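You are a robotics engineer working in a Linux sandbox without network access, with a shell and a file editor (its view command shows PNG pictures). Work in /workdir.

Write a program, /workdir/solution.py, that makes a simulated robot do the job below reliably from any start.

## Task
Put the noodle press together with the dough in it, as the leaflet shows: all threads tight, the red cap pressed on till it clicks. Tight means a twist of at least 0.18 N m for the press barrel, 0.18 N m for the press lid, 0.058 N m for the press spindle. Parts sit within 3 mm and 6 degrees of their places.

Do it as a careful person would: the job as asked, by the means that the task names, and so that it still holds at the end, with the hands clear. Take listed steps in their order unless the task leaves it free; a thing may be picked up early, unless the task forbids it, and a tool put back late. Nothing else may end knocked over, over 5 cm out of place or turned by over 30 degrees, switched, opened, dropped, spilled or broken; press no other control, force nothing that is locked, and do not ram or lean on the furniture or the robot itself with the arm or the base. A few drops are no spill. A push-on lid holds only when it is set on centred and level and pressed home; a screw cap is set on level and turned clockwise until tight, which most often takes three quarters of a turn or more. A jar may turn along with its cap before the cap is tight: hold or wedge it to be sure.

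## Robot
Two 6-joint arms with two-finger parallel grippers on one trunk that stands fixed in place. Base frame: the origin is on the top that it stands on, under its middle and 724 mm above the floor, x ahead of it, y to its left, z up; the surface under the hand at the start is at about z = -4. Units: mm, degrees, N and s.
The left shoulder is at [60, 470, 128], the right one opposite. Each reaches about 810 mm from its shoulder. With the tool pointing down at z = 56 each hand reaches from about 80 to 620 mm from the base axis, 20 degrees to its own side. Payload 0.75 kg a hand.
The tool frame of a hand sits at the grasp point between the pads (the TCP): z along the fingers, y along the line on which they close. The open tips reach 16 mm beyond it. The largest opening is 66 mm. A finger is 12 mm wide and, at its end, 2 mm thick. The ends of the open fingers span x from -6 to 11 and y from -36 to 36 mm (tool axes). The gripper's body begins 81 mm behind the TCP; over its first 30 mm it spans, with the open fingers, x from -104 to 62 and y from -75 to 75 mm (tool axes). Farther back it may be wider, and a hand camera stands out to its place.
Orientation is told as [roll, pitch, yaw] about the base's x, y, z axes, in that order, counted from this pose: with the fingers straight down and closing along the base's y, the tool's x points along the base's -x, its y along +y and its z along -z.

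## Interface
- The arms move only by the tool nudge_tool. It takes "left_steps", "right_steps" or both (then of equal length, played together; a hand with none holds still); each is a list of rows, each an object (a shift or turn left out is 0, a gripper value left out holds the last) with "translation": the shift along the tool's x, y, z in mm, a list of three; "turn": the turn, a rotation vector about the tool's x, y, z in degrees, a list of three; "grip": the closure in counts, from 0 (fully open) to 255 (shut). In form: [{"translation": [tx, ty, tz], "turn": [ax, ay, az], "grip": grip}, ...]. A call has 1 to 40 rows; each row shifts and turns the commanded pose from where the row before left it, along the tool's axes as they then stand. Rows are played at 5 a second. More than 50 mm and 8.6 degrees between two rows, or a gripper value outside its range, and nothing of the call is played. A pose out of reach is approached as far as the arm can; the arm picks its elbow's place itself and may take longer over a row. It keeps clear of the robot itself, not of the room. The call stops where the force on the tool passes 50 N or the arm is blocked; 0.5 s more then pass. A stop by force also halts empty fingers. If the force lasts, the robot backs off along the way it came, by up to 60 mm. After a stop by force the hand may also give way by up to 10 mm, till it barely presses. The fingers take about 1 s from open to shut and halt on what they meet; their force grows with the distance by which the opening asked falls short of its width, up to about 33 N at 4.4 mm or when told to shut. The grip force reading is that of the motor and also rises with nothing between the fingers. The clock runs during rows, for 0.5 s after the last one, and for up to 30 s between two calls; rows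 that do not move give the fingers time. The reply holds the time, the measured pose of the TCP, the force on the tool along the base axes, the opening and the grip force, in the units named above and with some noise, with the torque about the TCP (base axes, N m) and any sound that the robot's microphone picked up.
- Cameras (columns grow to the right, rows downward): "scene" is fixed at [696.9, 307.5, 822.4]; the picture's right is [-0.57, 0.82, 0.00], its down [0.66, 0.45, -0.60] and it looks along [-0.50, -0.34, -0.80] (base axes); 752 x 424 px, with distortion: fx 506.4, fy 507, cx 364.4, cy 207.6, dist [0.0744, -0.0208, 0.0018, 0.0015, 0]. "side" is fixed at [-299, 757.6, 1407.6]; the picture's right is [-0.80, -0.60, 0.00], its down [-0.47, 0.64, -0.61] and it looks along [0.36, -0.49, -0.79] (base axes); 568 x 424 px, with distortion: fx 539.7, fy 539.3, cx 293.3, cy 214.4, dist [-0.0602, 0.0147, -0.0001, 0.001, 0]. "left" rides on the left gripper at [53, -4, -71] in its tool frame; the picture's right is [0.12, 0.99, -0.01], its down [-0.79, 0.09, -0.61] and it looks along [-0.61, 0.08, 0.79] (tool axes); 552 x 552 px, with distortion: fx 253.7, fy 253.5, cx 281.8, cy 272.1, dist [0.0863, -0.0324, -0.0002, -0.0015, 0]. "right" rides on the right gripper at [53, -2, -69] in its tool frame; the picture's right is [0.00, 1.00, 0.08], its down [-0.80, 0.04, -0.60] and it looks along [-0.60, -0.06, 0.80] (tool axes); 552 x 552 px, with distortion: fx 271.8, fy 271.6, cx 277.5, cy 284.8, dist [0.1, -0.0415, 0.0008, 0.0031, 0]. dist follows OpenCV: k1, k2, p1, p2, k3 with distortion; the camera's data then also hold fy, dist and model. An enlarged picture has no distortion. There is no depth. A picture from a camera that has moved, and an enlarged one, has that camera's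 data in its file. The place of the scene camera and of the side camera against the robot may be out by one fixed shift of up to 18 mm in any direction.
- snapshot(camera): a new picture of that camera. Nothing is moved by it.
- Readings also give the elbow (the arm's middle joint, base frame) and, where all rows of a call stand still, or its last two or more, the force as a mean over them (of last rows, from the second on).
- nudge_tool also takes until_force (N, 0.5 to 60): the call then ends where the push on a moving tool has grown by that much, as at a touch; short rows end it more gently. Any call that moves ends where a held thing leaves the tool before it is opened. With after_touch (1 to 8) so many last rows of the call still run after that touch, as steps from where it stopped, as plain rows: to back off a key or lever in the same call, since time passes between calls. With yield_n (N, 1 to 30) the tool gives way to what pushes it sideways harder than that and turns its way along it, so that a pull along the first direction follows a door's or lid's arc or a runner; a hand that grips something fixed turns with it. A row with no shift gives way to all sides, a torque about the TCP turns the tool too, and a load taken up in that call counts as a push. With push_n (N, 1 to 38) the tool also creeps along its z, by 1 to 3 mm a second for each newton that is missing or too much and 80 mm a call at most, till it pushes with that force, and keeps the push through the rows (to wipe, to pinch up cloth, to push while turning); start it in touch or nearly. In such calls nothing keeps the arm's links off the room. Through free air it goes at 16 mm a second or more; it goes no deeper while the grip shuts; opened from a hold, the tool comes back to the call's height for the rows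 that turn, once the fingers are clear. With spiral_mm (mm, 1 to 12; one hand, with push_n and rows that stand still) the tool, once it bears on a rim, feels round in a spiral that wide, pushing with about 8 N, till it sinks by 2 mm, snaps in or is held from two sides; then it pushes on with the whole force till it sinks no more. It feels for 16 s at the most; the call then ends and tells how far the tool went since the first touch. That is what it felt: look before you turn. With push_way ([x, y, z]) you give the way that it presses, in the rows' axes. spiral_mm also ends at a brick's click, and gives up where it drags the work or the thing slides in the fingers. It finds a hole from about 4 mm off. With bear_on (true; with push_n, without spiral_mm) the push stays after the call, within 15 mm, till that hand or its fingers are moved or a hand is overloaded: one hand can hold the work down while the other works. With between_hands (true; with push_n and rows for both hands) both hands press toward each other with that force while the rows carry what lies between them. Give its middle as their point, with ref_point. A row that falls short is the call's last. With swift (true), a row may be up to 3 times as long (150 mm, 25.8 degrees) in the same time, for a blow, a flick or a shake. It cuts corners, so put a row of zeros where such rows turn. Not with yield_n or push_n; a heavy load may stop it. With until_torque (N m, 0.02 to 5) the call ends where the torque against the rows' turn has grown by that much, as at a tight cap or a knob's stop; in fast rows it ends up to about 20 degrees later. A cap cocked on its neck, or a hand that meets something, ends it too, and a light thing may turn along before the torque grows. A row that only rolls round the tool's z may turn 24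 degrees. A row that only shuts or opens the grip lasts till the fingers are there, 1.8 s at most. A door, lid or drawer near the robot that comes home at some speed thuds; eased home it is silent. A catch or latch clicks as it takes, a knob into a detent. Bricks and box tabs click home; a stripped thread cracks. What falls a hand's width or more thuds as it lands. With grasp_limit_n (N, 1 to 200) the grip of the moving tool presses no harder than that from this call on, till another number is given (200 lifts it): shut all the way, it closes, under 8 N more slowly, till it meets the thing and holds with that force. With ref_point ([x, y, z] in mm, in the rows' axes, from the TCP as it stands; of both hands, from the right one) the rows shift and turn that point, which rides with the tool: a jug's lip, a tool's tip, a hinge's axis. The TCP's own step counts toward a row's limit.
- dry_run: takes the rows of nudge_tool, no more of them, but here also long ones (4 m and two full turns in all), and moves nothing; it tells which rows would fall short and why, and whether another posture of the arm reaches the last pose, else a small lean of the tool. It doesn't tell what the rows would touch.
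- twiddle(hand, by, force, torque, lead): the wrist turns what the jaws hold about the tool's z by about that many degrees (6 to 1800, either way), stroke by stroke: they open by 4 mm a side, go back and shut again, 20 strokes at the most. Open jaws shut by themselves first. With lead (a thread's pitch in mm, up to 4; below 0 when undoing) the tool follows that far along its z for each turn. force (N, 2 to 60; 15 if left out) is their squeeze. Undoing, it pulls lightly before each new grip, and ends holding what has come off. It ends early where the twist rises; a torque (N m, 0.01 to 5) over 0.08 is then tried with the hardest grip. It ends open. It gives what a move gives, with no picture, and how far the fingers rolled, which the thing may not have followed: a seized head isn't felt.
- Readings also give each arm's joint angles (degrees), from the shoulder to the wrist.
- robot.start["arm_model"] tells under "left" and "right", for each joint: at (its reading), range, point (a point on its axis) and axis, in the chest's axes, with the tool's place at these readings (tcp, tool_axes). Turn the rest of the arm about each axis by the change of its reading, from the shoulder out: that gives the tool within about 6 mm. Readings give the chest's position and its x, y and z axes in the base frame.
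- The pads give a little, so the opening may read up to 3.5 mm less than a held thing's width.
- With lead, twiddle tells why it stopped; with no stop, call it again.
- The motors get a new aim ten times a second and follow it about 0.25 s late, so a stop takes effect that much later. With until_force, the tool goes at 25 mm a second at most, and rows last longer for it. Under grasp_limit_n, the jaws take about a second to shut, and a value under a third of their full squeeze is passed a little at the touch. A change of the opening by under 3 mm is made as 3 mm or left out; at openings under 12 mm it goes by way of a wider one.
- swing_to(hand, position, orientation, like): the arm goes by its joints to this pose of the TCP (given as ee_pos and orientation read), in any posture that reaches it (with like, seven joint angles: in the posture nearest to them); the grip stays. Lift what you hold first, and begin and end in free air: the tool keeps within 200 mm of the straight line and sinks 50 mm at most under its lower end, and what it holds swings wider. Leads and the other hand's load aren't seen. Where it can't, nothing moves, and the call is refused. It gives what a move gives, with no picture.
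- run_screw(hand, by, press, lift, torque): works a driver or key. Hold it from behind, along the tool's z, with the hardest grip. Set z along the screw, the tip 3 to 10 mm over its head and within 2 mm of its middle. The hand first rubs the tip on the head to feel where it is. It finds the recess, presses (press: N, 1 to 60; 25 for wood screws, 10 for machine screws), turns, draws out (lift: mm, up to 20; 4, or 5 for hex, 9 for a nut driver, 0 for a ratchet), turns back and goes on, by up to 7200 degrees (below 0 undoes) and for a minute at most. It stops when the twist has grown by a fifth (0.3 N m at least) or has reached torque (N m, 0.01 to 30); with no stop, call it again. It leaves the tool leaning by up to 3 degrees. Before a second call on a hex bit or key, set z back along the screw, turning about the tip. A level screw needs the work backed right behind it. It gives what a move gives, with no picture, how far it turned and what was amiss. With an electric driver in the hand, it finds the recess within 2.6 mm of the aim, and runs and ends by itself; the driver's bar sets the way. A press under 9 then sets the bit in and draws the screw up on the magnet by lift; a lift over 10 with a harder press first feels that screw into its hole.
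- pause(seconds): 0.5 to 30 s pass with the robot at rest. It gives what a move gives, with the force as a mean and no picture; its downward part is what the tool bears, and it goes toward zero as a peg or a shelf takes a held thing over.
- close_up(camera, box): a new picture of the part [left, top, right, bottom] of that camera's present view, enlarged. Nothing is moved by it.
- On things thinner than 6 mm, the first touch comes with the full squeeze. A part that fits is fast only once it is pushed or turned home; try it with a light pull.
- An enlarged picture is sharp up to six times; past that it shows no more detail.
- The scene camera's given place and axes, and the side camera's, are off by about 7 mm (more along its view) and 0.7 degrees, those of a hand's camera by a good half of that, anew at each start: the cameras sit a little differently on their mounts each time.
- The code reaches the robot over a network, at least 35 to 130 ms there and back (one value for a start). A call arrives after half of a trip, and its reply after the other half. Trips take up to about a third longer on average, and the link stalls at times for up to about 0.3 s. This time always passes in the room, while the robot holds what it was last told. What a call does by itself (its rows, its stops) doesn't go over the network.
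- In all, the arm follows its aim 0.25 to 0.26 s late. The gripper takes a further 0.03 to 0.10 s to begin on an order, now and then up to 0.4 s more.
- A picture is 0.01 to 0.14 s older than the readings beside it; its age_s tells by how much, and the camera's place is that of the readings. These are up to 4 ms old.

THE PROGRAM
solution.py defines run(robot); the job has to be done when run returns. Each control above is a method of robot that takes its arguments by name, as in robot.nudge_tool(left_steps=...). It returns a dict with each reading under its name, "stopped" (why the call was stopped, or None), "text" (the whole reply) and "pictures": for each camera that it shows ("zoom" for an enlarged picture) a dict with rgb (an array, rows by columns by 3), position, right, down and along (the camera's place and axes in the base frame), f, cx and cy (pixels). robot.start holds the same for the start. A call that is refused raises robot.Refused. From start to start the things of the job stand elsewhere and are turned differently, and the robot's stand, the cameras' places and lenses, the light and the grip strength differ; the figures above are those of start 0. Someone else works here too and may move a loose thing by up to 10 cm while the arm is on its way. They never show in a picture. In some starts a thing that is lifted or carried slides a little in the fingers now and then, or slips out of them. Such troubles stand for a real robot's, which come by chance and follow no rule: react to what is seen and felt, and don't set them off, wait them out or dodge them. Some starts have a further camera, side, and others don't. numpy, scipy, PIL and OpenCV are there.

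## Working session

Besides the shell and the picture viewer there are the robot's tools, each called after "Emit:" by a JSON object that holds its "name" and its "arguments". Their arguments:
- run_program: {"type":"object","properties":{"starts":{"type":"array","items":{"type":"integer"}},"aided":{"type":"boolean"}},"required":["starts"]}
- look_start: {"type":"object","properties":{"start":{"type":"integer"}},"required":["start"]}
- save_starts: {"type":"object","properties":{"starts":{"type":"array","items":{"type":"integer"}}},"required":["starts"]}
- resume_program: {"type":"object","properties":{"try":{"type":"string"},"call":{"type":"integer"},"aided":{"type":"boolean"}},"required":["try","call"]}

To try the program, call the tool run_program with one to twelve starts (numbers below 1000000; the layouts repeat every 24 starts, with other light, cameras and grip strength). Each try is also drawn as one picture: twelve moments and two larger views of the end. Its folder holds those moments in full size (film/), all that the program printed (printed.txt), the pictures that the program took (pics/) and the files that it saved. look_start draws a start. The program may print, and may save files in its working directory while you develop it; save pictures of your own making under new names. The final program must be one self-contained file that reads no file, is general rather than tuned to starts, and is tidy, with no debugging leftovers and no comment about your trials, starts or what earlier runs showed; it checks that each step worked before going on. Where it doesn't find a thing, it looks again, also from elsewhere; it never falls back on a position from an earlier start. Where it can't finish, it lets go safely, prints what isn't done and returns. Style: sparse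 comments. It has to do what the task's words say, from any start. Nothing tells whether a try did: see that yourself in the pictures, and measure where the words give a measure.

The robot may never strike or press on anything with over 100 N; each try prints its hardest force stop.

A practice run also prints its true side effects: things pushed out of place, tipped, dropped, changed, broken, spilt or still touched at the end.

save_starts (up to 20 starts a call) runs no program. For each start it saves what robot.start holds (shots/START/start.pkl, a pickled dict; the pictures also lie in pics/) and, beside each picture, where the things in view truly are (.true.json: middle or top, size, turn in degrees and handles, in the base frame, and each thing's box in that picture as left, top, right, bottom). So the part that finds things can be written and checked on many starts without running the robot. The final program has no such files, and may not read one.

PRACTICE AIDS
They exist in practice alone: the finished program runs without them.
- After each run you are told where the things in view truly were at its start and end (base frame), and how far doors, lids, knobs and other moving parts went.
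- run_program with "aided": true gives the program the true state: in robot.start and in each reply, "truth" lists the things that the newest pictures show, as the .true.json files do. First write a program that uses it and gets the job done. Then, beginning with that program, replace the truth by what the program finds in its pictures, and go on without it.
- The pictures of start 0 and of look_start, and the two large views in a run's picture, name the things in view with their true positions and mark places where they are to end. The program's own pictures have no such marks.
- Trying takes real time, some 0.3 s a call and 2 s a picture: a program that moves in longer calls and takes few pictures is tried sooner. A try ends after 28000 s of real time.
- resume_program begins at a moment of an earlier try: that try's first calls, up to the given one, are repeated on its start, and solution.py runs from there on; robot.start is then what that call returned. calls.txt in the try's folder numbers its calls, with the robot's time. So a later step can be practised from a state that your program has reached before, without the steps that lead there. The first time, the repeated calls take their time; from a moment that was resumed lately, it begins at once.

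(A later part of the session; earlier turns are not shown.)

```bash
cd /workdir && cat src/g_world.py src/h_sight.py
```

```text
# ---------------------------------------------------------------- the parts and the room between them

TIP = np.array([3.0, 0.0, 15.0])
REST = np.radians([-8, -15, 100, 0, 95, 0])


class Part:
    """A part is held where it is width wide, with the fingertips at the height tips.

    Coming down on the press it first meets it at the height entry, and it ends at the height seat.
    """

    def __init__(self, name, solids, tips, width, entry, seat, mass, force=200, twist=0.0):
        self.name, self.solids, self.tips, self.width = name, solids, tips, width
        self.entry, self.seat, self.mass, self.force, self.twist = entry, seat, mass, force, twist
        self.hull = [(s.place, s.a[:, 0].max() * (1.3 if isinstance(s, Square) else 1), *np.sort(s.a[:, 1])[[0, -1]])
                     for s in solids]
        self.cloud = np.vstack([carry(place, ring(radius, z, 10)) for place, radius, low, high in self.hull
                                for z in np.linspace(low, high, 2 + int((high - low) / 30))])
        self.radius, self.height = np.hypot(*self.cloud.T[:2]).max(), self.cloud[:, 2].max()
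        self.rise = self.height - tips + 25
        self.anchor, self.base, self.moves = None, None, 0
        self.lost, self.fallen, self.misses = True, False, []

    def miss(self):
        """Note that the part is not where it was thought to be."""
        self.lost = self.fallen = True
        self.misses.append(self.pose[:3, 3])

    def put(self, arm, pose, held=False):
        """Note the pose relative to the arm, so that it gains from later calibration."""
        self.anchor, self.base = (arm, None if held else arm.q, arm.load, inv(arm.tool) @ pose), None

    def attach(self, base, relative):
        self.base = base, relative

    @property
    def pose(self):
        if self.base:
            return self.base[0].pose @ self.base[1]
        arm, q, load, relative = self.anchor
        return (arm.tool if q is None else arm.true_pose(q, load)) @ relative


def ring(radius, z, count):
    angles = np.arange(count) * 2 * math.pi / count
    return np.c_[radius * np.cos(angles), radius * np.sin(angles), np.full(count, z)]


def block(xs, ys, zs):
    return np.stack(np.meshgrid(xs, ys, zs), -1).reshape(-1, 3).astype(float)


def finger_cloud(gap):
    slices = [block(np.linspace(-1.5 - 0.37 * d, 9 + 0.2 * d, 3), gap / 2 + np.linspace(0, 2 + 0.44 * d, 2), [15.5 - d])
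              for d in (0, 8, 18, 30, 45, 60, 78)]
    return np.vstack([points * [1, side, 1] for points in slices for side in (-1, 1)])


PALM = np.vstack([block(np.linspace(-40, 62, 6), np.linspace(-75, 75, 9), [-81, -111]),
                  block([-104, -83, -62], np.linspace(-40, 40, 5), [-81, -111, -140]),
                  block([-45, 0, 45], [-45, 0, 45], [-140, -170, -200]),
                  block([42, 66], [-14, 14], [-68])])


def hull_distance(points, hull):
    """The least distance from the points to cylinders, each given as frame, radius, low and high end."""
    least = math.inf
    for place, radius, low, high in hull:
        x, y, z = carry(inv(place), points).T
        out, along = np.hypot(x, y) - radius, np.maximum(low - z, z - high)
        least = min(least, np.where((out > 0) & (along > 0), np.hypot(out, along), np.maximum(out, along)).min())
    return least


class Bench:
    """Where everything is, and how the arms get about between the things."""

    def __init__(self, robot):
        self.arms = self.left, self.right = [Arm(robot, "left"), Arm(robot, "right")]
        self.calibration = Calibration(self.arms)
        self.parts = [Part("stand", STAND, 65.5, 52.6, 0, 0, 0.25),
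                      Part("die", DIE, 4.5, 45.8, 74, 70, 0.05),
                      Part("barrel", BARREL, 73, 54, 74, 62, 0.12, twist=0.18),
                      Part("dough", DOUGH, 36, 39, 157, 80, 0.06, force=3),
                      Part("piston", PISTON, 15.5, 14, 157, 131, 0.02),
                      Part("lid", LID, 20, 26, 157, 145, 0.06, twist=0.18),
                      Part("spindle", SPINDLE, 55, 21.8, 175, 157, 0.05, twist=0.058),
                      Part("handle", HANDLE, 3.5, 20.8, 248, 224, 0.05),
                      Part("cap", CAP, 4, 20, 248, 238, 0.0)]
        (self.stand, self.die, self.barrel, self.dough, self.piston, self.lid, self.spindle, self.handle,
         self.cap) = self.parts
        self.marks = [self.stand, self.die, self.piston, self.lid]
        self.press, self.fixtures = [self.stand], []
        self.board = shift(318, -28)

    @property
    def scale(self):
        return self.calibration.scale

    @property
    def level(self):
        return self.calibration.board

    def body(self, part, pose=None):
        return Body(part.solids, part.pose if pose is None else pose, self.scale)

    def cloud(self, part, pose=None):
        return carry(part.pose if pose is None else pose, part.cloud * self.scale)

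    def middle(self, part, pose=None):
        return carry(part.pose if pose is None else pose, Z * part.height * self.scale / 2)

    def inset(self, points):
        """How far the points lie inside the board's edge."""
        return (BOARD[:2] * self.scale - abs(carry(inv(self.board), points)[..., :2])).min(-1)

    def grounded(self, points):
        """The points of the board, or of the table beside it, that lie under these."""
        return points * [1, 1, 0] + Z * (self.level - BOARD[2] * (self.inset(points) < 0))[..., None]

    def on_press(self, part):
        if part.lost or part is self.stand:
            return not part.lost and len(self.press) > 1
        middle = self.middle(part)
        return bool(self.stand.anchor) and apart(middle, self.stand.pose[:3, 3]) < 40 and middle[2] > self.level + 55

    def hull(self, part, pose=None):
        pose, s = part.pose if pose is None else pose, self.scale
        if part is self.handle and part in self.press:
            return [(pose, 66 * s, -part.seat * s, part.height * s)]
        legs = [(pose, 66 * s, 0, 42 * s), (pose, 50 * s, 0, 54 * s)] * (part is self.stand)
        return [(pose @ frame(m, m[:3, 3] * s), r * s, low * s, high * s) for m, r, low, high in part.hull] + legs

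    def others(self, *but):
        return [part for part in self.parts if part.anchor and part not in but]

    def known(self, *but):
        return [part for part in self.others(*but) if not (self.stand if part in self.press else part).lost]

    def neighbours(self, part, within):
        """The loose parts near this one, the nearest first."""
        gaps = {other: apart(self.middle(other), self.middle(part)) for other in self.known(part, *self.press)}
        return sorted((other for other in gaps if gaps[other] < within), key=gaps.get)

    def obstacles(self, *but):
        post = (shift(), 50, 0, 600)
        return [post] + [cylinder for part in self.others(*but) for cylinder in self.hull(part)]

    def clearance(self, points, obstacles):
        """The least distance from the points to the obstacles and to the leaflet, which leans behind the board."""
        x, y, z = carry(inv(self.board), points).T
        leaflet = np.maximum(0.9 * (170 * self.scale - x) + 0.43 * z, abs(y) - 250)
        return min(hull_distance(points, obstacles), leaflet.min())

    def arm_cloud(self, arm, q, hand):
        origins = arm.forward(q)[2]
        forearm = np.linspace(origins[2], origins[4], 8)[2:, None] + 32 * np.array([X, -X, Y, -Y, -Z])
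        return np.vstack([carry(arm.true_pose(q, arm.load), hand), *forearm])

    def hand_cloud(self, arm):
        held = [carry(inv(arm.tool), self.cloud(arm.held))] if arm.held else []
        return np.vstack([PALM, finger_cloud(arm.gap), *held])

    def raised(self, arm, q, hand, floor):
        """Joints with the hand lifted above floor, and drawn in so that the elbow stays bent."""
        pose = arm.forward(q)[0]
        far = max(576, length(carry(pose, -LINKS[5]) - arm.shoulder))
        pose[2, 3] += max(0, floor - carry(pose, hand)[:, 2].min())
        wrist = carry(pose, -LINKS[5]) - arm.shoulder
        pose[:2, 3] -= unit(wrist[:2]) * max(0, length(wrist[:2]) - math.sqrt(max(far ** 2 - wrist[2] ** 2, 9e4)))
        return np.clip(arm.inverse(pose, q[5]), JOINT_LOW, JOINT_HIGH)

    def travel(self, arm, goal):
        """Go to these joints by the lowest way that leaves room."""
        hand, obstacles, ways = self.hand_cloud(arm), self.obstacles(arm.held), []

        def room(path):
            points = np.vstack([self.arm_cloud(arm, q, hand) for q in path])
            return min(self.clearance(points, obstacles), points[:, 2].min() - self.level)

        wanted = min(25, room([arm.q, goal]) - 2)
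        far = np.linalg.norm(carry(arm.tool, hand) - carry(arm.true_pose(goal), hand), axis=1).min() > 60
        for aside, floor in itertools.product((0, -0.2, 0.2, -0.4, 0.4), (0, 70, 115, 150, 190, 230, 280)[2 * far:]):
            legs = [(0, 70), (aside, 70), (aside, floor)] if aside else [(0, floor)]
            out, back = ([self.raised(arm, q + np.eye(6)[0] * waist, hand, self.level + height) for waist, height in legs]
                         for q in (arm.q, goal))
            path = dense([arm.q, *out, *back[::-1], goal])
            ways.append((room(path), path))
            if ways[-1][0] >= wanted:
                break
        clear, path = best_of(ways)
        if clear < min(wanted - 3, 3):
            raise Trouble(f"the {arm.name} arm has no free way")
        arm.follow(path, 28 if arm.held else 40)

    def park(self, arm):
        rest = REST * [arm.side, 1, 1, 1, 1, 1]
        if abs(arm.q - rest).max() > 0.1:
            self.travel(arm, rest)


# ---------------------------------------------------------------- looking

# The tilts at which each part can come to rest, the likeliest first.
TILTS = {"stand": (0,), "die": (0, 90), "barrel": (93, 0, 180), "dough": (0, 90), "piston": (0, 139, 180),
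         "lid": (0, 143, 180), "spindle": (0, 85), "handle": (0,), "cap": (0, 90, 180)}


def upright(pose):
    return frame(swing(pose[:3, 2], Z) @ pose, pose[:3, 3])


def tilt_of(pose):
    return angle_between(pose[:3, 2], Z)


def lying(pose):
    return abs(pose[2, 2]) < 0.5


def better(*fits):
    return max(fits, key=lambda fit: fit.support)


class Watcher(Bench):
    """Finds and measures the parts with the hands' cameras."""

    def picture(self, arm, points, margin):
        sideways = np.vstack([arm.camera[:3, :2].T, -arm.camera[:3, :2].T])
        return arm.snap_round((points + margin * sideways[:, None]).reshape(-1, 3))

    def turned(self, part, pose, rotation):
        """The pose after a rotation, given in the base's axes, about the part's middle."""
        middle = shift(*self.middle(part, pose))
        return middle @ rotation @ inv(middle) @ pose

    def resting(self, part):
        pose = part.pose
        return self.turned(part, pose, swing(pose[:3, 2], Z)) if tilt_of(pose) < 5 + 200 * self.doubt else pose

    def rest(self, part, tilt):
        """The part's pose when it rests at this tilt with its middle over the origin."""
        pose = turn(Y, -tilt) @ shift(z=-part.height * self.scale / 2)
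        return shift(z=-self.cloud(part, pose)[:, 2].min()) @ pose

    def rests(self, part, tilt):
        period = 360 if tilt % 180 else 180 if part is self.handle else 1
        return [turn(Z, yaw) @ self.rest(part, tilt) for yaw in range(0, period, 12)]

    @property
    def doubt(self):
        return max(self.calibration.doubt(arm) for arm in self.arms)

    def match(self, view, part, poses, shifts, spread, others=()):
        """The best fit from these guesses; a part that lies is tried both ways round."""
        def fitted(guesses):
            bodies = likeliest(view, [[self.body(part, pose)] for pose in guesses], shifts, others)
            return fit_rigid([view], bodies, shift(*self.middle(part, bodies[0].pose)), spread, others)

        fit = fitted(poses)
        return better(fit, fitted([self.turned(part, fit.pose, turn(Z, 180))])) if lying(fit.pose) else fit

    def locate(self, arm, part, reach=6.0):
        """Measure a part that is within reach mm of where it is thought to be."""
        pose, doubt = self.resting(part), self.calibration.doubt(arm)
        view = self.picture(arm, self.cloud(part, pose), reach + 3)
        others = [self.body(other) for other in self.known(part)]
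        spread = np.r_[1.0, 1.0, 1.5 + 80 * doubt, [0.012 + doubt] * 3]
        if part is self.handle or tilt_of(pose) > 1:
            spread[2:] += [1.5, 0.04, 0.04, 0.04]
        elif part in (self.dough, self.cap):
            spread[2:] *= 0.05
        shifts = level_grid(reach, max(1.0, reach / 20))
        fit = self.match(view, part, [pose], shifts, spread, others)
        for tilt in TILTS[part.name] * part.fallen:
            guesses = [shift(*self.grounded(self.middle(part))) @ rest for rest in self.rests(part, tilt)]
            fit = better(fit, self.match(view, part, guesses, shifts, [1, 1, 1.5, 0.02, 0.02, 0.1], others))
        if part is self.handle or (fit.support < 0.58 and part not in (self.dough, self.spindle)):
            tilted = [self.turned(part, fit.pose, turn(axis, lean)) for axis in ring(1, 0, 12) for lean in (8, 16, 26)]
            fit = better(fit, self.match(view, part, tilted, level_grid(6, 1.0), spread * 2, others))
        if part is self.spindle:
            spun_round = [fit.pose @ turn(Z, yaw) for yaw in range(0, 90, 5)]
            fit = self.match(view, part, spun_round, level_grid(0.4, 0.4), [*spread[:5], 0.05], others)
        if fit.support < 0.45 or fit.count < 40:
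            return False
        part.moves += int(apart(fit.pose[:3, 3], pose[:3, 3]) > 5 + 1500 * self.doubt)
        part.put(arm, fit.pose)
        sunk = self.level - part.pose[2, 3]
        if abs(sunk) < 5 + 600 * doubt and tilt_of(part.pose) < 4 + 400 * doubt:
            if part not in self.marks:
                ray = self.middle(part) - view.eye
                part.put(arm, shift(*ray * sunk / ray[2]) @ part.pose)
            elif fit.support > 0.55:
                self.calibration.add(arm, (part.name, part.moves), frame(part.pose, self.middle(part)),
                                     part.height / 2, fit.covariance)
                self.calibration.solve(2)
        return True

    def locate_press(self, arm, reach=6.0):
        """Measure what has been built so far, most closely at its top."""
        fixed = [part for part in self.press if part is self.stand or part.twist]
        top = shift(z=(fixed[-1].seat + fixed[-1].height) * self.scale)
        cloud = np.vstack([self.cloud(part) for part in fixed])
        view = self.picture(arm, cloud[cloud[:, 2] > cloud[:, 2].max() - 110], reach + 3)
        others = [self.body(other) for other in self.known(*fixed)]
        bodies = likeliest(view, [[self.body(part) for part in fixed]], level_grid(reach, max(1.0, reach / 20)), others)
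        fit = fit_rigid([view], bodies, bodies[0].pose @ top, [1.0, 1.0, 1.5, 0.012, 0.012, 0.03], others)
        if fit.support < 0.45 or fit.count < 40:
            return False
        self.stand.put(arm, upright(fit.pose @ top) @ inv(top))
        return True

    def check_press(self, arm):
        self.stand.lost = not self.locate_press(arm, 10) and not self.locate_press(arm, 45)
        if self.stand.lost:
            raise Trouble("the press is not where it was")

    def measure_held(self, arm):
        """Measure how the held part sits between the fingers, where it may have slid or swung."""
        part, tips = arm.held, arm.tool @ shift(*TIP)
        if arm.gap < 2:
            return False
        view = self.picture(arm, self.cloud(part), 12)
        spread = {self.dough: [1.5, 0.1, 0.1, 0.001, 0.001, 0.001],
                  self.cap: [1.5, 0.5, 1.5, 0.004, 0.008, 0.004]}.get(part, [1.5, 1.0, 2.0, 0.03, 0.05, 0.03])
        fit = fit_rigid([view], [self.body(part)], tips, spread)
        if fit.support < 0.65 and part is not self.dough:
            swung = [[self.body(part, tips @ turn(Y, lean) @ inv(tips) @ part.pose)] for lean in range(-24, 25, 3)]
            bodies = likeliest(view, swung, level_grid(10, 1.0) @ tips[:3, [0, 2, 1]].T)
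            fit = better(fit, fit_rigid([view], bodies, tips, spread))
        if fit.support < 0.45:
            return False
        part.put(arm, fit.pose, held=True)
        return True

    def vantages(self, arm, part):
        """Joints from which the camera sees the part, in order round it."""
        middle, hand, obstacles, found = self.middle(part), self.hand_cloud(arm), self.obstacles(arm.held), []
        outward = heading(middle - arm.shoulder)
        for yaw in range(-150, 151, 30):
            for lean in (0, 15, 30, 45):
                pose = (shift(*middle) @ turn(Z, outward) @ turn(Y, -lean) @ turn(Z, yaw) @ frame(DOWN)
                        @ shift(-5, 0, -65 - 0.6 * part.radius - 0.5 * part.height))
                q = arm.joints_for(pose, 0)
                if within_limits(q, 2) and self.clearance(self.arm_cloud(arm, q, hand), obstacles) > 30:
                    eye = carry(pose, arm.mount[:3, 3])
                    if hull_distance(np.linspace(middle, eye, 20), self.obstacles(part)) > 10:
                        found.append(q)
                        break
        return found
```

```bash
cd /workdir && cat src/i_seek.py src/j_hands.py src/k_plan.py
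```

```text
# ---------------------------------------------------------------- searching

# In the order of the search: the part's redness, blueness and brightness against the wood, as logarithms,
# and the least mark for a find.
LOOKS = {"cap": (0.61, 0.05, -0.7, 0.35), "die": (0.03, -0.42, -0.04, 0.5), "stand": (-0.13, 0.25, -0.05, 0.4),
         "piston": (-0.15, 0.29, 0.3, 0.5), "lid": (-0.08, 0.08, -0.12, 0.48), "dough": (-0.1, 0.07, 0.2, 0.6),
         "barrel": (-0.11, 0.23, -0.02, 0.47), "handle": (-0.09, 0.2, -0.56, 0.42),
         "spindle": (-0.08, 0.18, -0.26, 0.35)}
STEEL_MIRRORING_WOOD = (-0.055, 0.12, -0.3)
# Where the left hand looks from (x, y, z, outward lean, yaw); the right one mirrors it.
LOOKOUTS = [(243, 200, 310, 0, 0), (450, 220, 300, 14, 180), (330, 200, 310, 0, -70), (300, 330, 310, 0, 70),
            (170, 230, 290, -20, 0)]


def skin(solids, count=48):
    """Points spread evenly over the solids' faces."""
    faces = [(solid, i) for solid in solids for i in range(len(solid.a))]
    area = np.cumsum([0] + [length(solid.d[i]) * (solid.a[i, 0] + solid.d[i, 0] / 2) for solid, i in faces])
    points = []
    for k, u in enumerate(np.interp((np.arange(count) + 0.5) / count * area[-1], area, range(len(area)))):
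        solid, i = faces[int(u)]
        r, z = solid.a[i] + u % 1 * solid.d[i]
        points.append(carry(solid.place @ turn(Z, 137.5 * k), [r, 0, z]))
    return np.array(points)


class Seeker(Watcher):
    """Searches the board and the table round it for the parts."""

    def look_out(self, arm, x, y, z, lean, yaw):
        pose = shift(x, y * arm.side, z) @ turn(Y, -lean) @ turn(Z, yaw * arm.side) @ frame(DOWN)
        goal = np.clip(arm.joints_for(pose, 0), JOINT_LOW, JOINT_HIGH)
        if arm.held or self.clearance(self.arm_cloud(arm, goal, self.hand_cloud(arm)), self.obstacles()) < 20:
            return []
        self.travel(arm, goal)
        if arm.gap < WIDEST - 4:
            arm.set_gap(WIDEST)
        return [(arm, arm.q, arm.snap(left, 0, 0.62)) for left in (0, 0.38)]

    def find_board(self, views):
        corners = np.array([[1, 1, 0], [-1, 1, 0], [-1, -1, 0], [1, -1, 0], [1, 1, 0]]) * BOARD * self.scale
        rim = np.vstack([np.linspace(a, b, 25) for a, b in zip(corners, corners[1:])]) + Z * self.level
        ways = np.repeat(unit(np.diff(corners, axis=0)), 25, axis=0)
        for reach, sigma in ((120, 5), (24, 2)):
            shifts, found = level_grid(reach, reach / 14), []
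            for yaw in np.linspace(-0.1, 0.1, 13) * reach:
                pose = self.board @ turn(Z, yaw)
                points, tangents = carry(pose, rim), ways @ pose[:3, :3].T
                marks = sum(v.likeness(points + shifts[:, None], v.normals(points, tangents), sigma) for v in views)
                found.append((marks.max(), shift(*shifts[np.argmax(marks)]) @ pose))
            self.board = best_of(found)[1]

    def tints(self, view):
        """The view's colours against the wood, with the parts already found left out."""
        red, green, blue = np.moveaxis(np.log(view.rgb.astype(np.float32) + 10), 2, 0)
        tints, free = np.dstack([red - green, blue - green, green]), view.free.copy()
        for part in self.known():
            cv2.fillConvexPoly(free, cv2.convexHull(np.int32(view.project(self.cloud(part)).clip(-9e3, 9e3))), 0)
        wood = carry(self.board, block(np.linspace(-130, 130, 30), np.linspace(-350, 350, 60), [self.level]))
        wood = lookup(tints, view.project(wood[view.shows(wood)]))
        return (tints - np.median(wood, axis=0)) * free[..., None] if len(wood) > 50 else 0 * tints

    def finds(self, view, part, rests):
        """Marks and poses for the places where the view has the part's colour and something of its outline."""
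        tints, points = self.tints(view), skin(part.solids) * self.scale
        usual = np.array(STEEL_MIRRORING_WOOD if part is self.barrel and not lying(rests[0]) else LOOKS[part.name][:3])

        def oddness(places):
            tint = lookup(tints, view.project(places)).mean(-2)
            spread = ([0.025, 0.04, 0.11] + abs(usual) * [0.1, 0.2, 0.05]) * ([1.2, 1.2, 2] if part.fallen else 1)
            return np.linalg.norm((tint - usual) / spread, axis=-1)

        def mark(body):
            hidden = 1 - view.shows(self.cloud(part, body.pose)).mean()
            return agreement(view, [body], np.zeros((1, 3)), 1.0)[0] - 0.08 * oddness(carry(body.pose, points)) - hidden

        spots = block(np.arange(-320, 300 if part.fallen else 185, 5), np.arange(-560, 560, 5), [0])
        spots = self.grounded(carry(self.board, spots[(spots[:, 0] < 175) | (abs(spots[:, 1]) > 230)]))
        spots = spots[view.shows(spots) & (np.linalg.norm((spots - view.eye)[:, :2], axis=1) < 420)]
        striking = cv2.dilate(np.linalg.norm(tints * [3, 3, 1], axis=2), np.ones((5, 5))) > 0.25
        spots = spots[lookup(striking, view.project(spots + Z * 10)) | (len(rests) == 1)]
        odd, rough = np.array([oddness(spots[:, None] + carry(pose, points[::2])) for pose in rests]), []
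        while len(rough) < 25 and odd.size and odd.min() < 6:
            best = np.argmin(odd.min(0))
            guesses = [[self.body(part, shift(*spots[best]) @ rests[k])] for k in np.argsort(odd[:, best])[:2]]
            rough += likeliest(view, guesses, level_grid(14, 2))
            odd[:, np.linalg.norm(spots - spots[best], axis=1) < 18] = math.inf
        for body in sorted(rough, key=mark)[-3:]:
            spot = shift(*self.grounded(self.middle(part, body.pose)))
            fit = self.match(view, part, [spot @ pose for pose in rests], level_grid(12, 2), [2, 2, 5, 0.03, 0.03, 0.06])
            yield (fit.support + mark(fit.bodies[0])) / 2, fit.pose

    def unlikeliness(self, part, pose):
        """What speaks against a find: a drawing on the leaflet, another part's place, or a place tried in vain."""
        middle = self.middle(part, pose)
        taken = any(apart(middle, self.middle(other)) < 25 for other in self.known(part))
        return (0.3 * taken + 0.3 * (self.clearance(middle[None], self.obstacles(*self.parts)) < 0)
                + 0.06 * (self.inset(middle) < -15) + 0.1 * sum(apart(pose[:3, 3], at) < 25 for at in part.misses))

    def find(self, part, shots):
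        """Look for the part resting as it last did or, if it may have fallen, in any way it can."""
        tilts = sorted(TILTS[part.name], key=lambda tilt: abs(tilt - tilt_of(part.pose)) if part.anchor else 0)
        found = [(mark - self.unlikeliness(part, pose), pose, arm, q) for tilt in (tilts if part.fallen else tilts[:1])
                 for arm, q, view in shots for mark, pose in self.finds(view, part, self.rests(part, tilt))]
        if found and best_of(found)[0] > LOOKS[part.name][3]:
            _, pose, arm, q = best_of(found)
            part.anchor, part.lost, part.moves = (arm, q, 0.0, inv(arm.true_pose(q)) @ pose), False, part.moves + 1

    def survey(self, with_board=False):
        """Find all loose parts anew, looking from more places for as long as one is missing."""
        loose, all_shots = [getattr(self, name) for name in LOOKS], []
        loose = [part for part in loose if part not in (self.left.held, self.right.held, *self.press[1:])
                 and not self.on_press(part)]
        for part in loose:
            part.lost = True
        for places in (LOOKOUTS[:2], LOOKOUTS[2:3], LOOKOUTS[3:]):
            if any(part.lost for part in loose):
                shots = [shot for arm in self.arms for place in places for shot in self.look_out(arm, *place)]
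                if with_board and not all_shots:
                    self.find_board([view for *_, view in shots])
                all_shots += shots
                for part in sorted(loose, key=lambda each: each.fallen):
                    if part.lost:
                        self.find(part, shots)
        for part in loose:
            if part.lost and not part.fallen:
                part.fallen = True
                self.find(part, all_shots)

    def orbit(self, arm):
        """Look at the nearest parts from several sides, which tells the arm's errors."""
        marks = sorted((part for part in self.marks if not part.lost),
                       key=lambda part: apart(part.pose[:3, 3], arm.shoulder) - 300 * (part is self.stand))
        self.park(self.arms[arm is self.left])
        for part in marks[:3]:
            found = self.vantages(arm, part)
            if found and self.calibration.count(arm) < 6:
                for k in np.linspace(0, len(found) - 1, 6 if self.calibration.count(arm) < 3 else 4)[1:-1]:
                    self.travel(arm, found[round(k)])
                    self.locate(arm, part, 45)
        self.park(arm)


# ---------------------------------------------------------------- taking and setting down

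# The fingers cross the part's axis at this height and tilt, and their tips end depth beyond it.
Hold = collections.namedtuple("Hold", "height width tilt depth aside", defaults=(0, 0, TIP[0]))
EASIEST = 18.0


class Handler(Seeker):
    """Takes parts from the board and sets them down again."""

    def hand_at(self, pose, hold, yaw=0):
        return (pose @ shift(z=hold.height * self.scale) @ turn(Z, yaw + 180 * (hold.tilt < 0)) @ turn(Y, hold.tilt)
                @ frame(DOWN) @ shift(-hold.aside, 0, hold.depth - TIP[2]))

    def usual_hold(self, part):
        return Hold(part.tips, part.width, aside=0 if part.twist else TIP[0])

    def opening(self, hold):
        return min(WIDEST, hold.width * self.scale + 16)

    def ease(self, arm, part, hold, poses):
        """Marks for bringing the hand down to each of these poses; below zero it cannot be done."""
        fingers, obstacles, marks = finger_cloud(self.opening(hold)), self.obstacles(part), []
        for pose in poses:
            q, mark = arm.joints_for(pose, 0), -100.0
            above = (arm.joints_for(p, q[5]) for p in (shift(z=part.rise) @ pose, pose @ shift(z=-part.rise)))
            if within_limits(q, 13 if part is self.stand else 5) and all(within_limits(p, 3) for p in above):
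                tips = carry(pose, fingers)
                room = min(self.clearance(self.arm_cloud(arm, q, np.vstack([PALM, fingers])), obstacles) - 3,
                           carry(pose, PALM)[:, 2].min() - self.level - 9,
                           20 * ((tips - self.grounded(tips))[:, 2].min() + 7))
                strain = 0.1 * abs(q[5]) + 2 * max(0, 0.95 - q[2]) + max(0, 0.5 - q[4])
                mark = min(room, EASIEST) / (1 + strain)
            marks.append(mark)
        return np.array(marks)

    def grasps(self, arm, part, hold):
        """The best mark and yaw for taking the part with this hold."""
        pose = self.grasp_frame(part)
        yaws = (0, 180) if part is self.handle else (0,) if 30 < tilt_of(pose) < 170 else range(0, 360, 20)
        return best_of(zip(self.ease(arm, part, hold, [self.hand_at(pose, hold, yaw) for yaw in yaws]), yaws))

    def grasp_frame(self, part):
        """The part's pose, spun so that its x points up if it lies and ahead if it stands."""
        pose = self.resting(part)
        if part is self.handle:
            return pose
        return pose @ turn(Z, heading(pose[2 if 30 < tilt_of(pose) < 170 else 0, :2]))

    def grasp(self, arm, part, hold):
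        self.park(self.arms[arm is self.left])
        arm.set_gap(self.opening(hold))
        for attempt in range(4):
            mark, yaw = self.grasps(arm, part, hold)
            if mark < 0:
                raise Trouble(f"there is no room to take the {part.name}")
            planned = self.hand_at(self.grasp_frame(part), hold, yaw)
            self.travel(arm, arm.joints_for(shift(z=part.rise) @ planned, 0))
            if not self.locate(arm, part, 12) and not (self.locate(arm, part, 45) and self.locate(arm, part)):
                part.miss()
                raise Trouble(f"the {part.name} is not where it was")
            goal = self.hand_at(self.grasp_frame(part), hold, yaw)
            if mark < 13 and not attempt:
                for other in self.neighbours(part, 95):
                    self.locate(arm, other, 18)
            elif apart(goal[:3, 3], planned[:3, 3]) < 10 and length(difference(goal, planned)[3:]) < 0.15:
                break
        else:
            raise Trouble(f"the {part.name} does not keep still")
        arm.glide(shift(z=12) @ goal)
        arm.settle(goal, TIP, 1.0, 1.2)
        arm.set_gap(0, part.force)
        if abs(arm.gap + 1.5 - hold.width * self.scale) > 4:
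            raise Trouble(f"the fingers did not close on the {part.name}")
        held = inv(arm.tool) @ (self.grasp_frame(part) @ turn(Z, yaw) if abs(hold.tilt) > 35 else self.resting(part))
        held[1, 3] -= carry(held, Z * hold.height * self.scale)[1]
        arm.held, arm.load, self.hold = part, part.mass, hold
        part.moves, part.fallen = part.moves + 1, False
        part.put(arm, arm.tool @ held, held=True)

    def take(self, arm, part, hold):
        self.grasp(arm, part, hold)
        arm.glide(shift(z=40 if part is self.spindle or self.on_press(part) else 25) @ arm.tool, 8)
        self.check_held(arm)

    def check_held(self, arm):
        if not self.measure_held(arm):
            raise Trouble(f"the {arm.held.name} is not in the hand")

    def placing(self, arm, part, hold, spot, tilt):
        """The best mark and pose for leaving the part at this spot and tilt."""
        poses = [shift(*spot) @ turn(Z, yaw) @ self.rest(part, tilt) for yaw in range(0, 360, 20)]
        marks = self.ease(arm, part, hold, [self.hand_at(pose, hold) for pose in poses])
        if tilt > 70 and marks.max() > 0:
            later = [self.hand_at(pose, hold._replace(tilt=way * (tilt - 38))) for way in (-1, 1) for pose in poses]
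            marks = np.minimum(marks, 3 * self.ease(arm, part, hold, later).reshape(2, -1).max(0))
        return best_of(zip(marks, poses))

    def set_down(self, arm, pose):
        part = arm.held
        self.travel(arm, arm.joints_for(shift(z=25) @ self.hand_at(pose, self.hold), 0))
        self.check_held(arm)
        goal = frame(swing(part.pose[:3, 2], pose[:3, 2]) @ part.pose, pose[:3, 3]) @ inv(part.pose) @ arm.tool
        arm.glide(shift(z=8) @ goal, 8)
        arm.glide(shift(z=-3) @ goal, 3, free=False)
        if part.pose[2, 3] > pose[2, 3] + 6:
            raise Trouble(f"something is in the way of the {part.name}")
        self.let_go(arm, self.opening(self.hold))
        part.fallen = tilt_of(pose) > 10
        if not self.locate(arm, part, 30 if part.fallen else 10):
            part.fallen = True
            raise Trouble(f"the {part.name} did not stay where it was put")

    def let_go(self, arm, gap):
        part = arm.held
        part.put(arm, part.pose)
        arm.held, arm.load = None, 0.0
        arm.bear(0)
        arm.set_gap(gap)
        arm.glide(arm.tool @ shift(z=-part.rise), 8)


# ---------------------------------------------------------------- making room

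# The width of each part where it is taken when it lies, and the heights along its axis that will do.
WAISTS = {"die": (45.8, 5), "barrel": (54, 50, 60, 72), "dough": (39, 25), "piston": (45.8, 6), "lid": (62, 8),
          "spindle": (21.8, 61), "cap": (20, 6)}


class Planner(Handler):
    """Chooses a site where the right hand reaches the press's top, and brings the parts within that hand's reach."""

    site = None

    def spots(self, inset, near, far):
        spots = carry(self.board, block(np.arange(-170, 171, 10), np.arange(-410, 411, 10), [self.level]))
        reach = apart(spots, self.right.shoulder)
        return spots[(self.inset(spots) > inset) & (reach > near) & (reach < far)]

    def berth(self, part):
        """How far from the press's axis the part has to be for the hand to get at it."""
        return {self.cap: 150, self.spindle: 125, self.handle: 125}.get(part, 112)

    def beside_track(self, points, sites):
        """How far the points stay from the stand's rim as it slides to each of the sites."""
        start = self.stand.pose[:2, 3]
        points, way = points[:, :2] - start, sites[..., None, :2] - start
        share = np.clip((points * way).sum(-1) / np.maximum((way ** 2).sum(-1), 1), 0, 1)
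        return np.where(share > 0, apart(points, share[..., None] * way) - self.stand.radius * self.scale, math.inf)

    def leeway(self, part, sites):
        points = self.cloud(part)
        nearest = np.minimum(apart(sites[..., None, :], points) - self.stand.radius * self.scale,
                             self.beside_track(points, sites)).min(-1)
        return np.minimum(apart(sites, self.middle(part)) - self.berth(part), nearest - 14)

    def choose_site(self):
        sites = self.spots(76 * self.scale, 330, 456)
        marks = -0.2 * sites[:, 1] - 0.3 * np.maximum(apart(sites, self.right.shoulder) - 430, 0)
        for points in self.fixtures:
            marks += 30 * np.minimum(self.beside_track(points, sites).min(-1) - 5, 0)
        for part in self.others(*self.press):
            leeway = self.leeway(part, sites)
            marks += np.minimum(leeway, 20) / 2 - (leeway < 6) * (500 if part in (self.spindle, self.handle) else 100)
        self.site = sites[np.argmax(marks)]

    def free_spots(self, part):
        """Marks and places for standing the part, first those where the right hand can take it."""
        radius = part.radius * self.scale
        spots = self.spots(radius + 10, 280, 900)
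        reach = apart(spots, self.right.shoulder)
        room = np.minimum(15 + apart(spots, self.site) - max(self.berth(part), radius + 90),
                          self.beside_track(spots, self.site) - radius).clip(max=55)
        for points in [self.cloud(other) for other in self.others(part)] + self.fixtures:
            room = np.minimum(room, apart(spots[:, None], points).min(1) - radius)
        marks = (room + np.minimum(self.inset(spots) - radius, 40)) / 5 - 0.008 * apart(spots, self.middle(part))
        marks -= np.clip(0.06 * (reach - 480), 0, 8 if tilt_of(part.pose) > 30 else 30)
        found = []
        for k in np.argsort(-marks):
            if room[k] > 22:
                found.append((marks[k], spots[k]))
                room[apart(spots, spots[k]) < 28] = 0
        return found

    def handlings(self, part):
        """Worths, holds, and the tilts at which to leave the part; one handling turns it by a right angle at most."""
        tilt = tilt_of(part.pose)
        if tilt < 30:
            return [(-0.25 * abs(lean), Hold(part.tips + abs(lean) / 20, part.width, lean), 0)
                    for lean in (-45, -32, -20, 20, 32, 45)] + [(0, self.usual_hold(part), 0)]
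        width, *heights = WAISTS.get(part.name, (0,))
        return [(-0.7 * end - 0.15 * abs(lean - 30 * (end < tilt)) - 0.2 * (height - heights[0]),
                 Hold(height, width, way * (tilt - lean), min(10, width / 5, height / 2)), end)
                for height in heights for lean in (-15, 0, 12, 22, 31, 39, 48) for way in (-1, 1)
                for end in (max(0, tilt - 87) if height < 40 or tilt > 100 else 0, tilt)]

    def best_place(self, arm, part, hold, tilt, spots, least=-1000.0):
        best = least, None
        for worth, spot in spots:
            if worth + EASIEST - 3 > best[0] and apart(spot, arm.shoulder) < 600 + 3 * abs(abs(hold.tilt) - tilt):
                ease, pose = self.placing(arm, part, hold, spot, tilt)
                if ease > 1:
                    later = self.placing(self.right, part, self.usual_hold(part), spot, 0)[0] if tilt < 30 else 20
                    worth -= 30 / max(later - 1, 1) + 0.05 * max(apart(spot, arm.shoulder) - 560, 0)
                    best = best_of([best, (worth + ease, pose)])
        return best

    def plan(self, part, spots):
        """The best arm, hold and new pose for moving the part to one of the spots."""
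        options, best = [], (-1000.0,)
        for arm, (worth, hold, tilt) in itertools.product(self.arms, self.handlings(part)):
            hands = [self.hand_at(self.rest(part, each), hold) for each in (tilt_of(self.resting(part)), tilt)]
            if all(carry(h, PALM)[:, 2].min() > 10 and carry(h, finger_cloud(0))[:, 2].min() > 1 for h in hands):
                ease = self.grasps(arm, part, hold)[0]
                options += [(worth + ease - 30 / ease, arm, hold, tilt)] if ease > 0.5 else []
        for worth, arm, hold, tilt in sorted(options, key=lambda option: -option[0]):
            mark, pose = self.best_place(arm, part, hold, tilt, spots, best[0] - worth + 2)
            if pose is not None:
                best = worth + mark, arm, hold, pose
        return best[1:]

    def move(self, part):
        """Move the part to a free spot or, if a neighbour hems it in, move that."""
        for thing in [part] * (part is not self.stand) + self.neighbours(part, 130):
            plan = self.plan(thing, [(worth, spot) for worth, spot in self.free_spots(thing)
                                     if thing is part or apart(spot, self.middle(part)) > 135])
            if plan:
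                arm, hold, pose = plan
                self.take(arm, thing, hold)
                return self.set_down(arm, pose)
        raise Trouble(f"there is no way to move the {part.name}")

    def put_away(self, arm):
        spots = [(worth, spot) for worth, spot in self.free_spots(arm.held) if apart(spot, self.middle(arm.held)) > 70]
        for tilt in (0, max(0, abs(self.hold.tilt) - 38)):
            pose = self.best_place(arm, arm.held, self.hold, tilt, spots)[1]
            if pose is not None:
                return self.set_down(arm, pose)
        raise Trouble(f"there is no room to set the {arm.held.name} down")

    def bring(self, part):
        """Move the part till it stands upright where the right hand can take it."""
        for _ in range(6):
            if tilt_of(part.pose) < 30 and self.grasps(self.right, part, self.usual_hold(part))[0] > 2:
                return
            self.move(part)
        raise Trouble(f"the {part.name} could not be brought within reach")

    def track(self, arm, hand):
        """The poses of a hand that draws the stand to its site without rolling the wrist."""
        start = self.stand.pose[:3, 3]
        return [shift(*spot) @ turn(Z, heading(spot - arm.shoulder) - heading(start - arm.shoulder)) @ shift(*-start)
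                @ hand for spot in np.linspace(start, [*self.site[:2], start[2]], 12)]

    def slide_stand(self):
        """The stand is too heavy to carry, so it is drawn over the board, as far as one hand can take it."""
        options = []
        for arm, (worth, hold, _) in itertools.product(self.arms, self.handlings(self.stand)):
            hand = self.hand_at(self.grasp_frame(self.stand), hold, self.grasps(arm, self.stand, hold)[1])
            ease = np.minimum.accumulate(self.ease(arm, self.stand, hold, self.track(arm, hand)))
            steps = int((ease > 1).sum())
            options.append((30 * steps + worth + ease[steps - 1], arm, hold, steps))
        _, arm, hold, steps = best_of(options)
        if steps < 3:
            return self.move(self.stand)
        self.grasp(arm, self.stand, hold)
        arm.follow([arm.joints_for(pose) for pose in self.track(arm, arm.tool)[:steps]], 7, free=False)
        self.let_go(arm, WIDEST)
        self.check_press(arm)

    def place_stand(self):
        """Stand the barrel up before it can roll, clear the way, and bring the stand to its site."""
        for _ in range(12):
            self.choose_site()
            fixed = min(self.leeway(part, self.middle(self.stand)) for part in (self.spindle, self.handle))
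            if 300 < apart(self.middle(self.stand), self.right.shoulder) < 468 and (
                    fixed > -5 or apart(self.middle(self.stand), self.site) < 20):
                self.site = self.stand.pose[:3, 3]
            crowding = [part for part in self.others(*self.press, self.spindle, self.handle)
                        if self.leeway(part, self.site) < 0]
            if lying(self.barrel.pose) and not self.barrel.lost:
                self.move(self.barrel)
            elif crowding:
                self.move(crowding[0])
            elif apart(self.stand.pose[:3, 3], self.site) > 1:
                self.slide_stand()
            else:
                return
        raise Trouble("there is no room to build the press")
```

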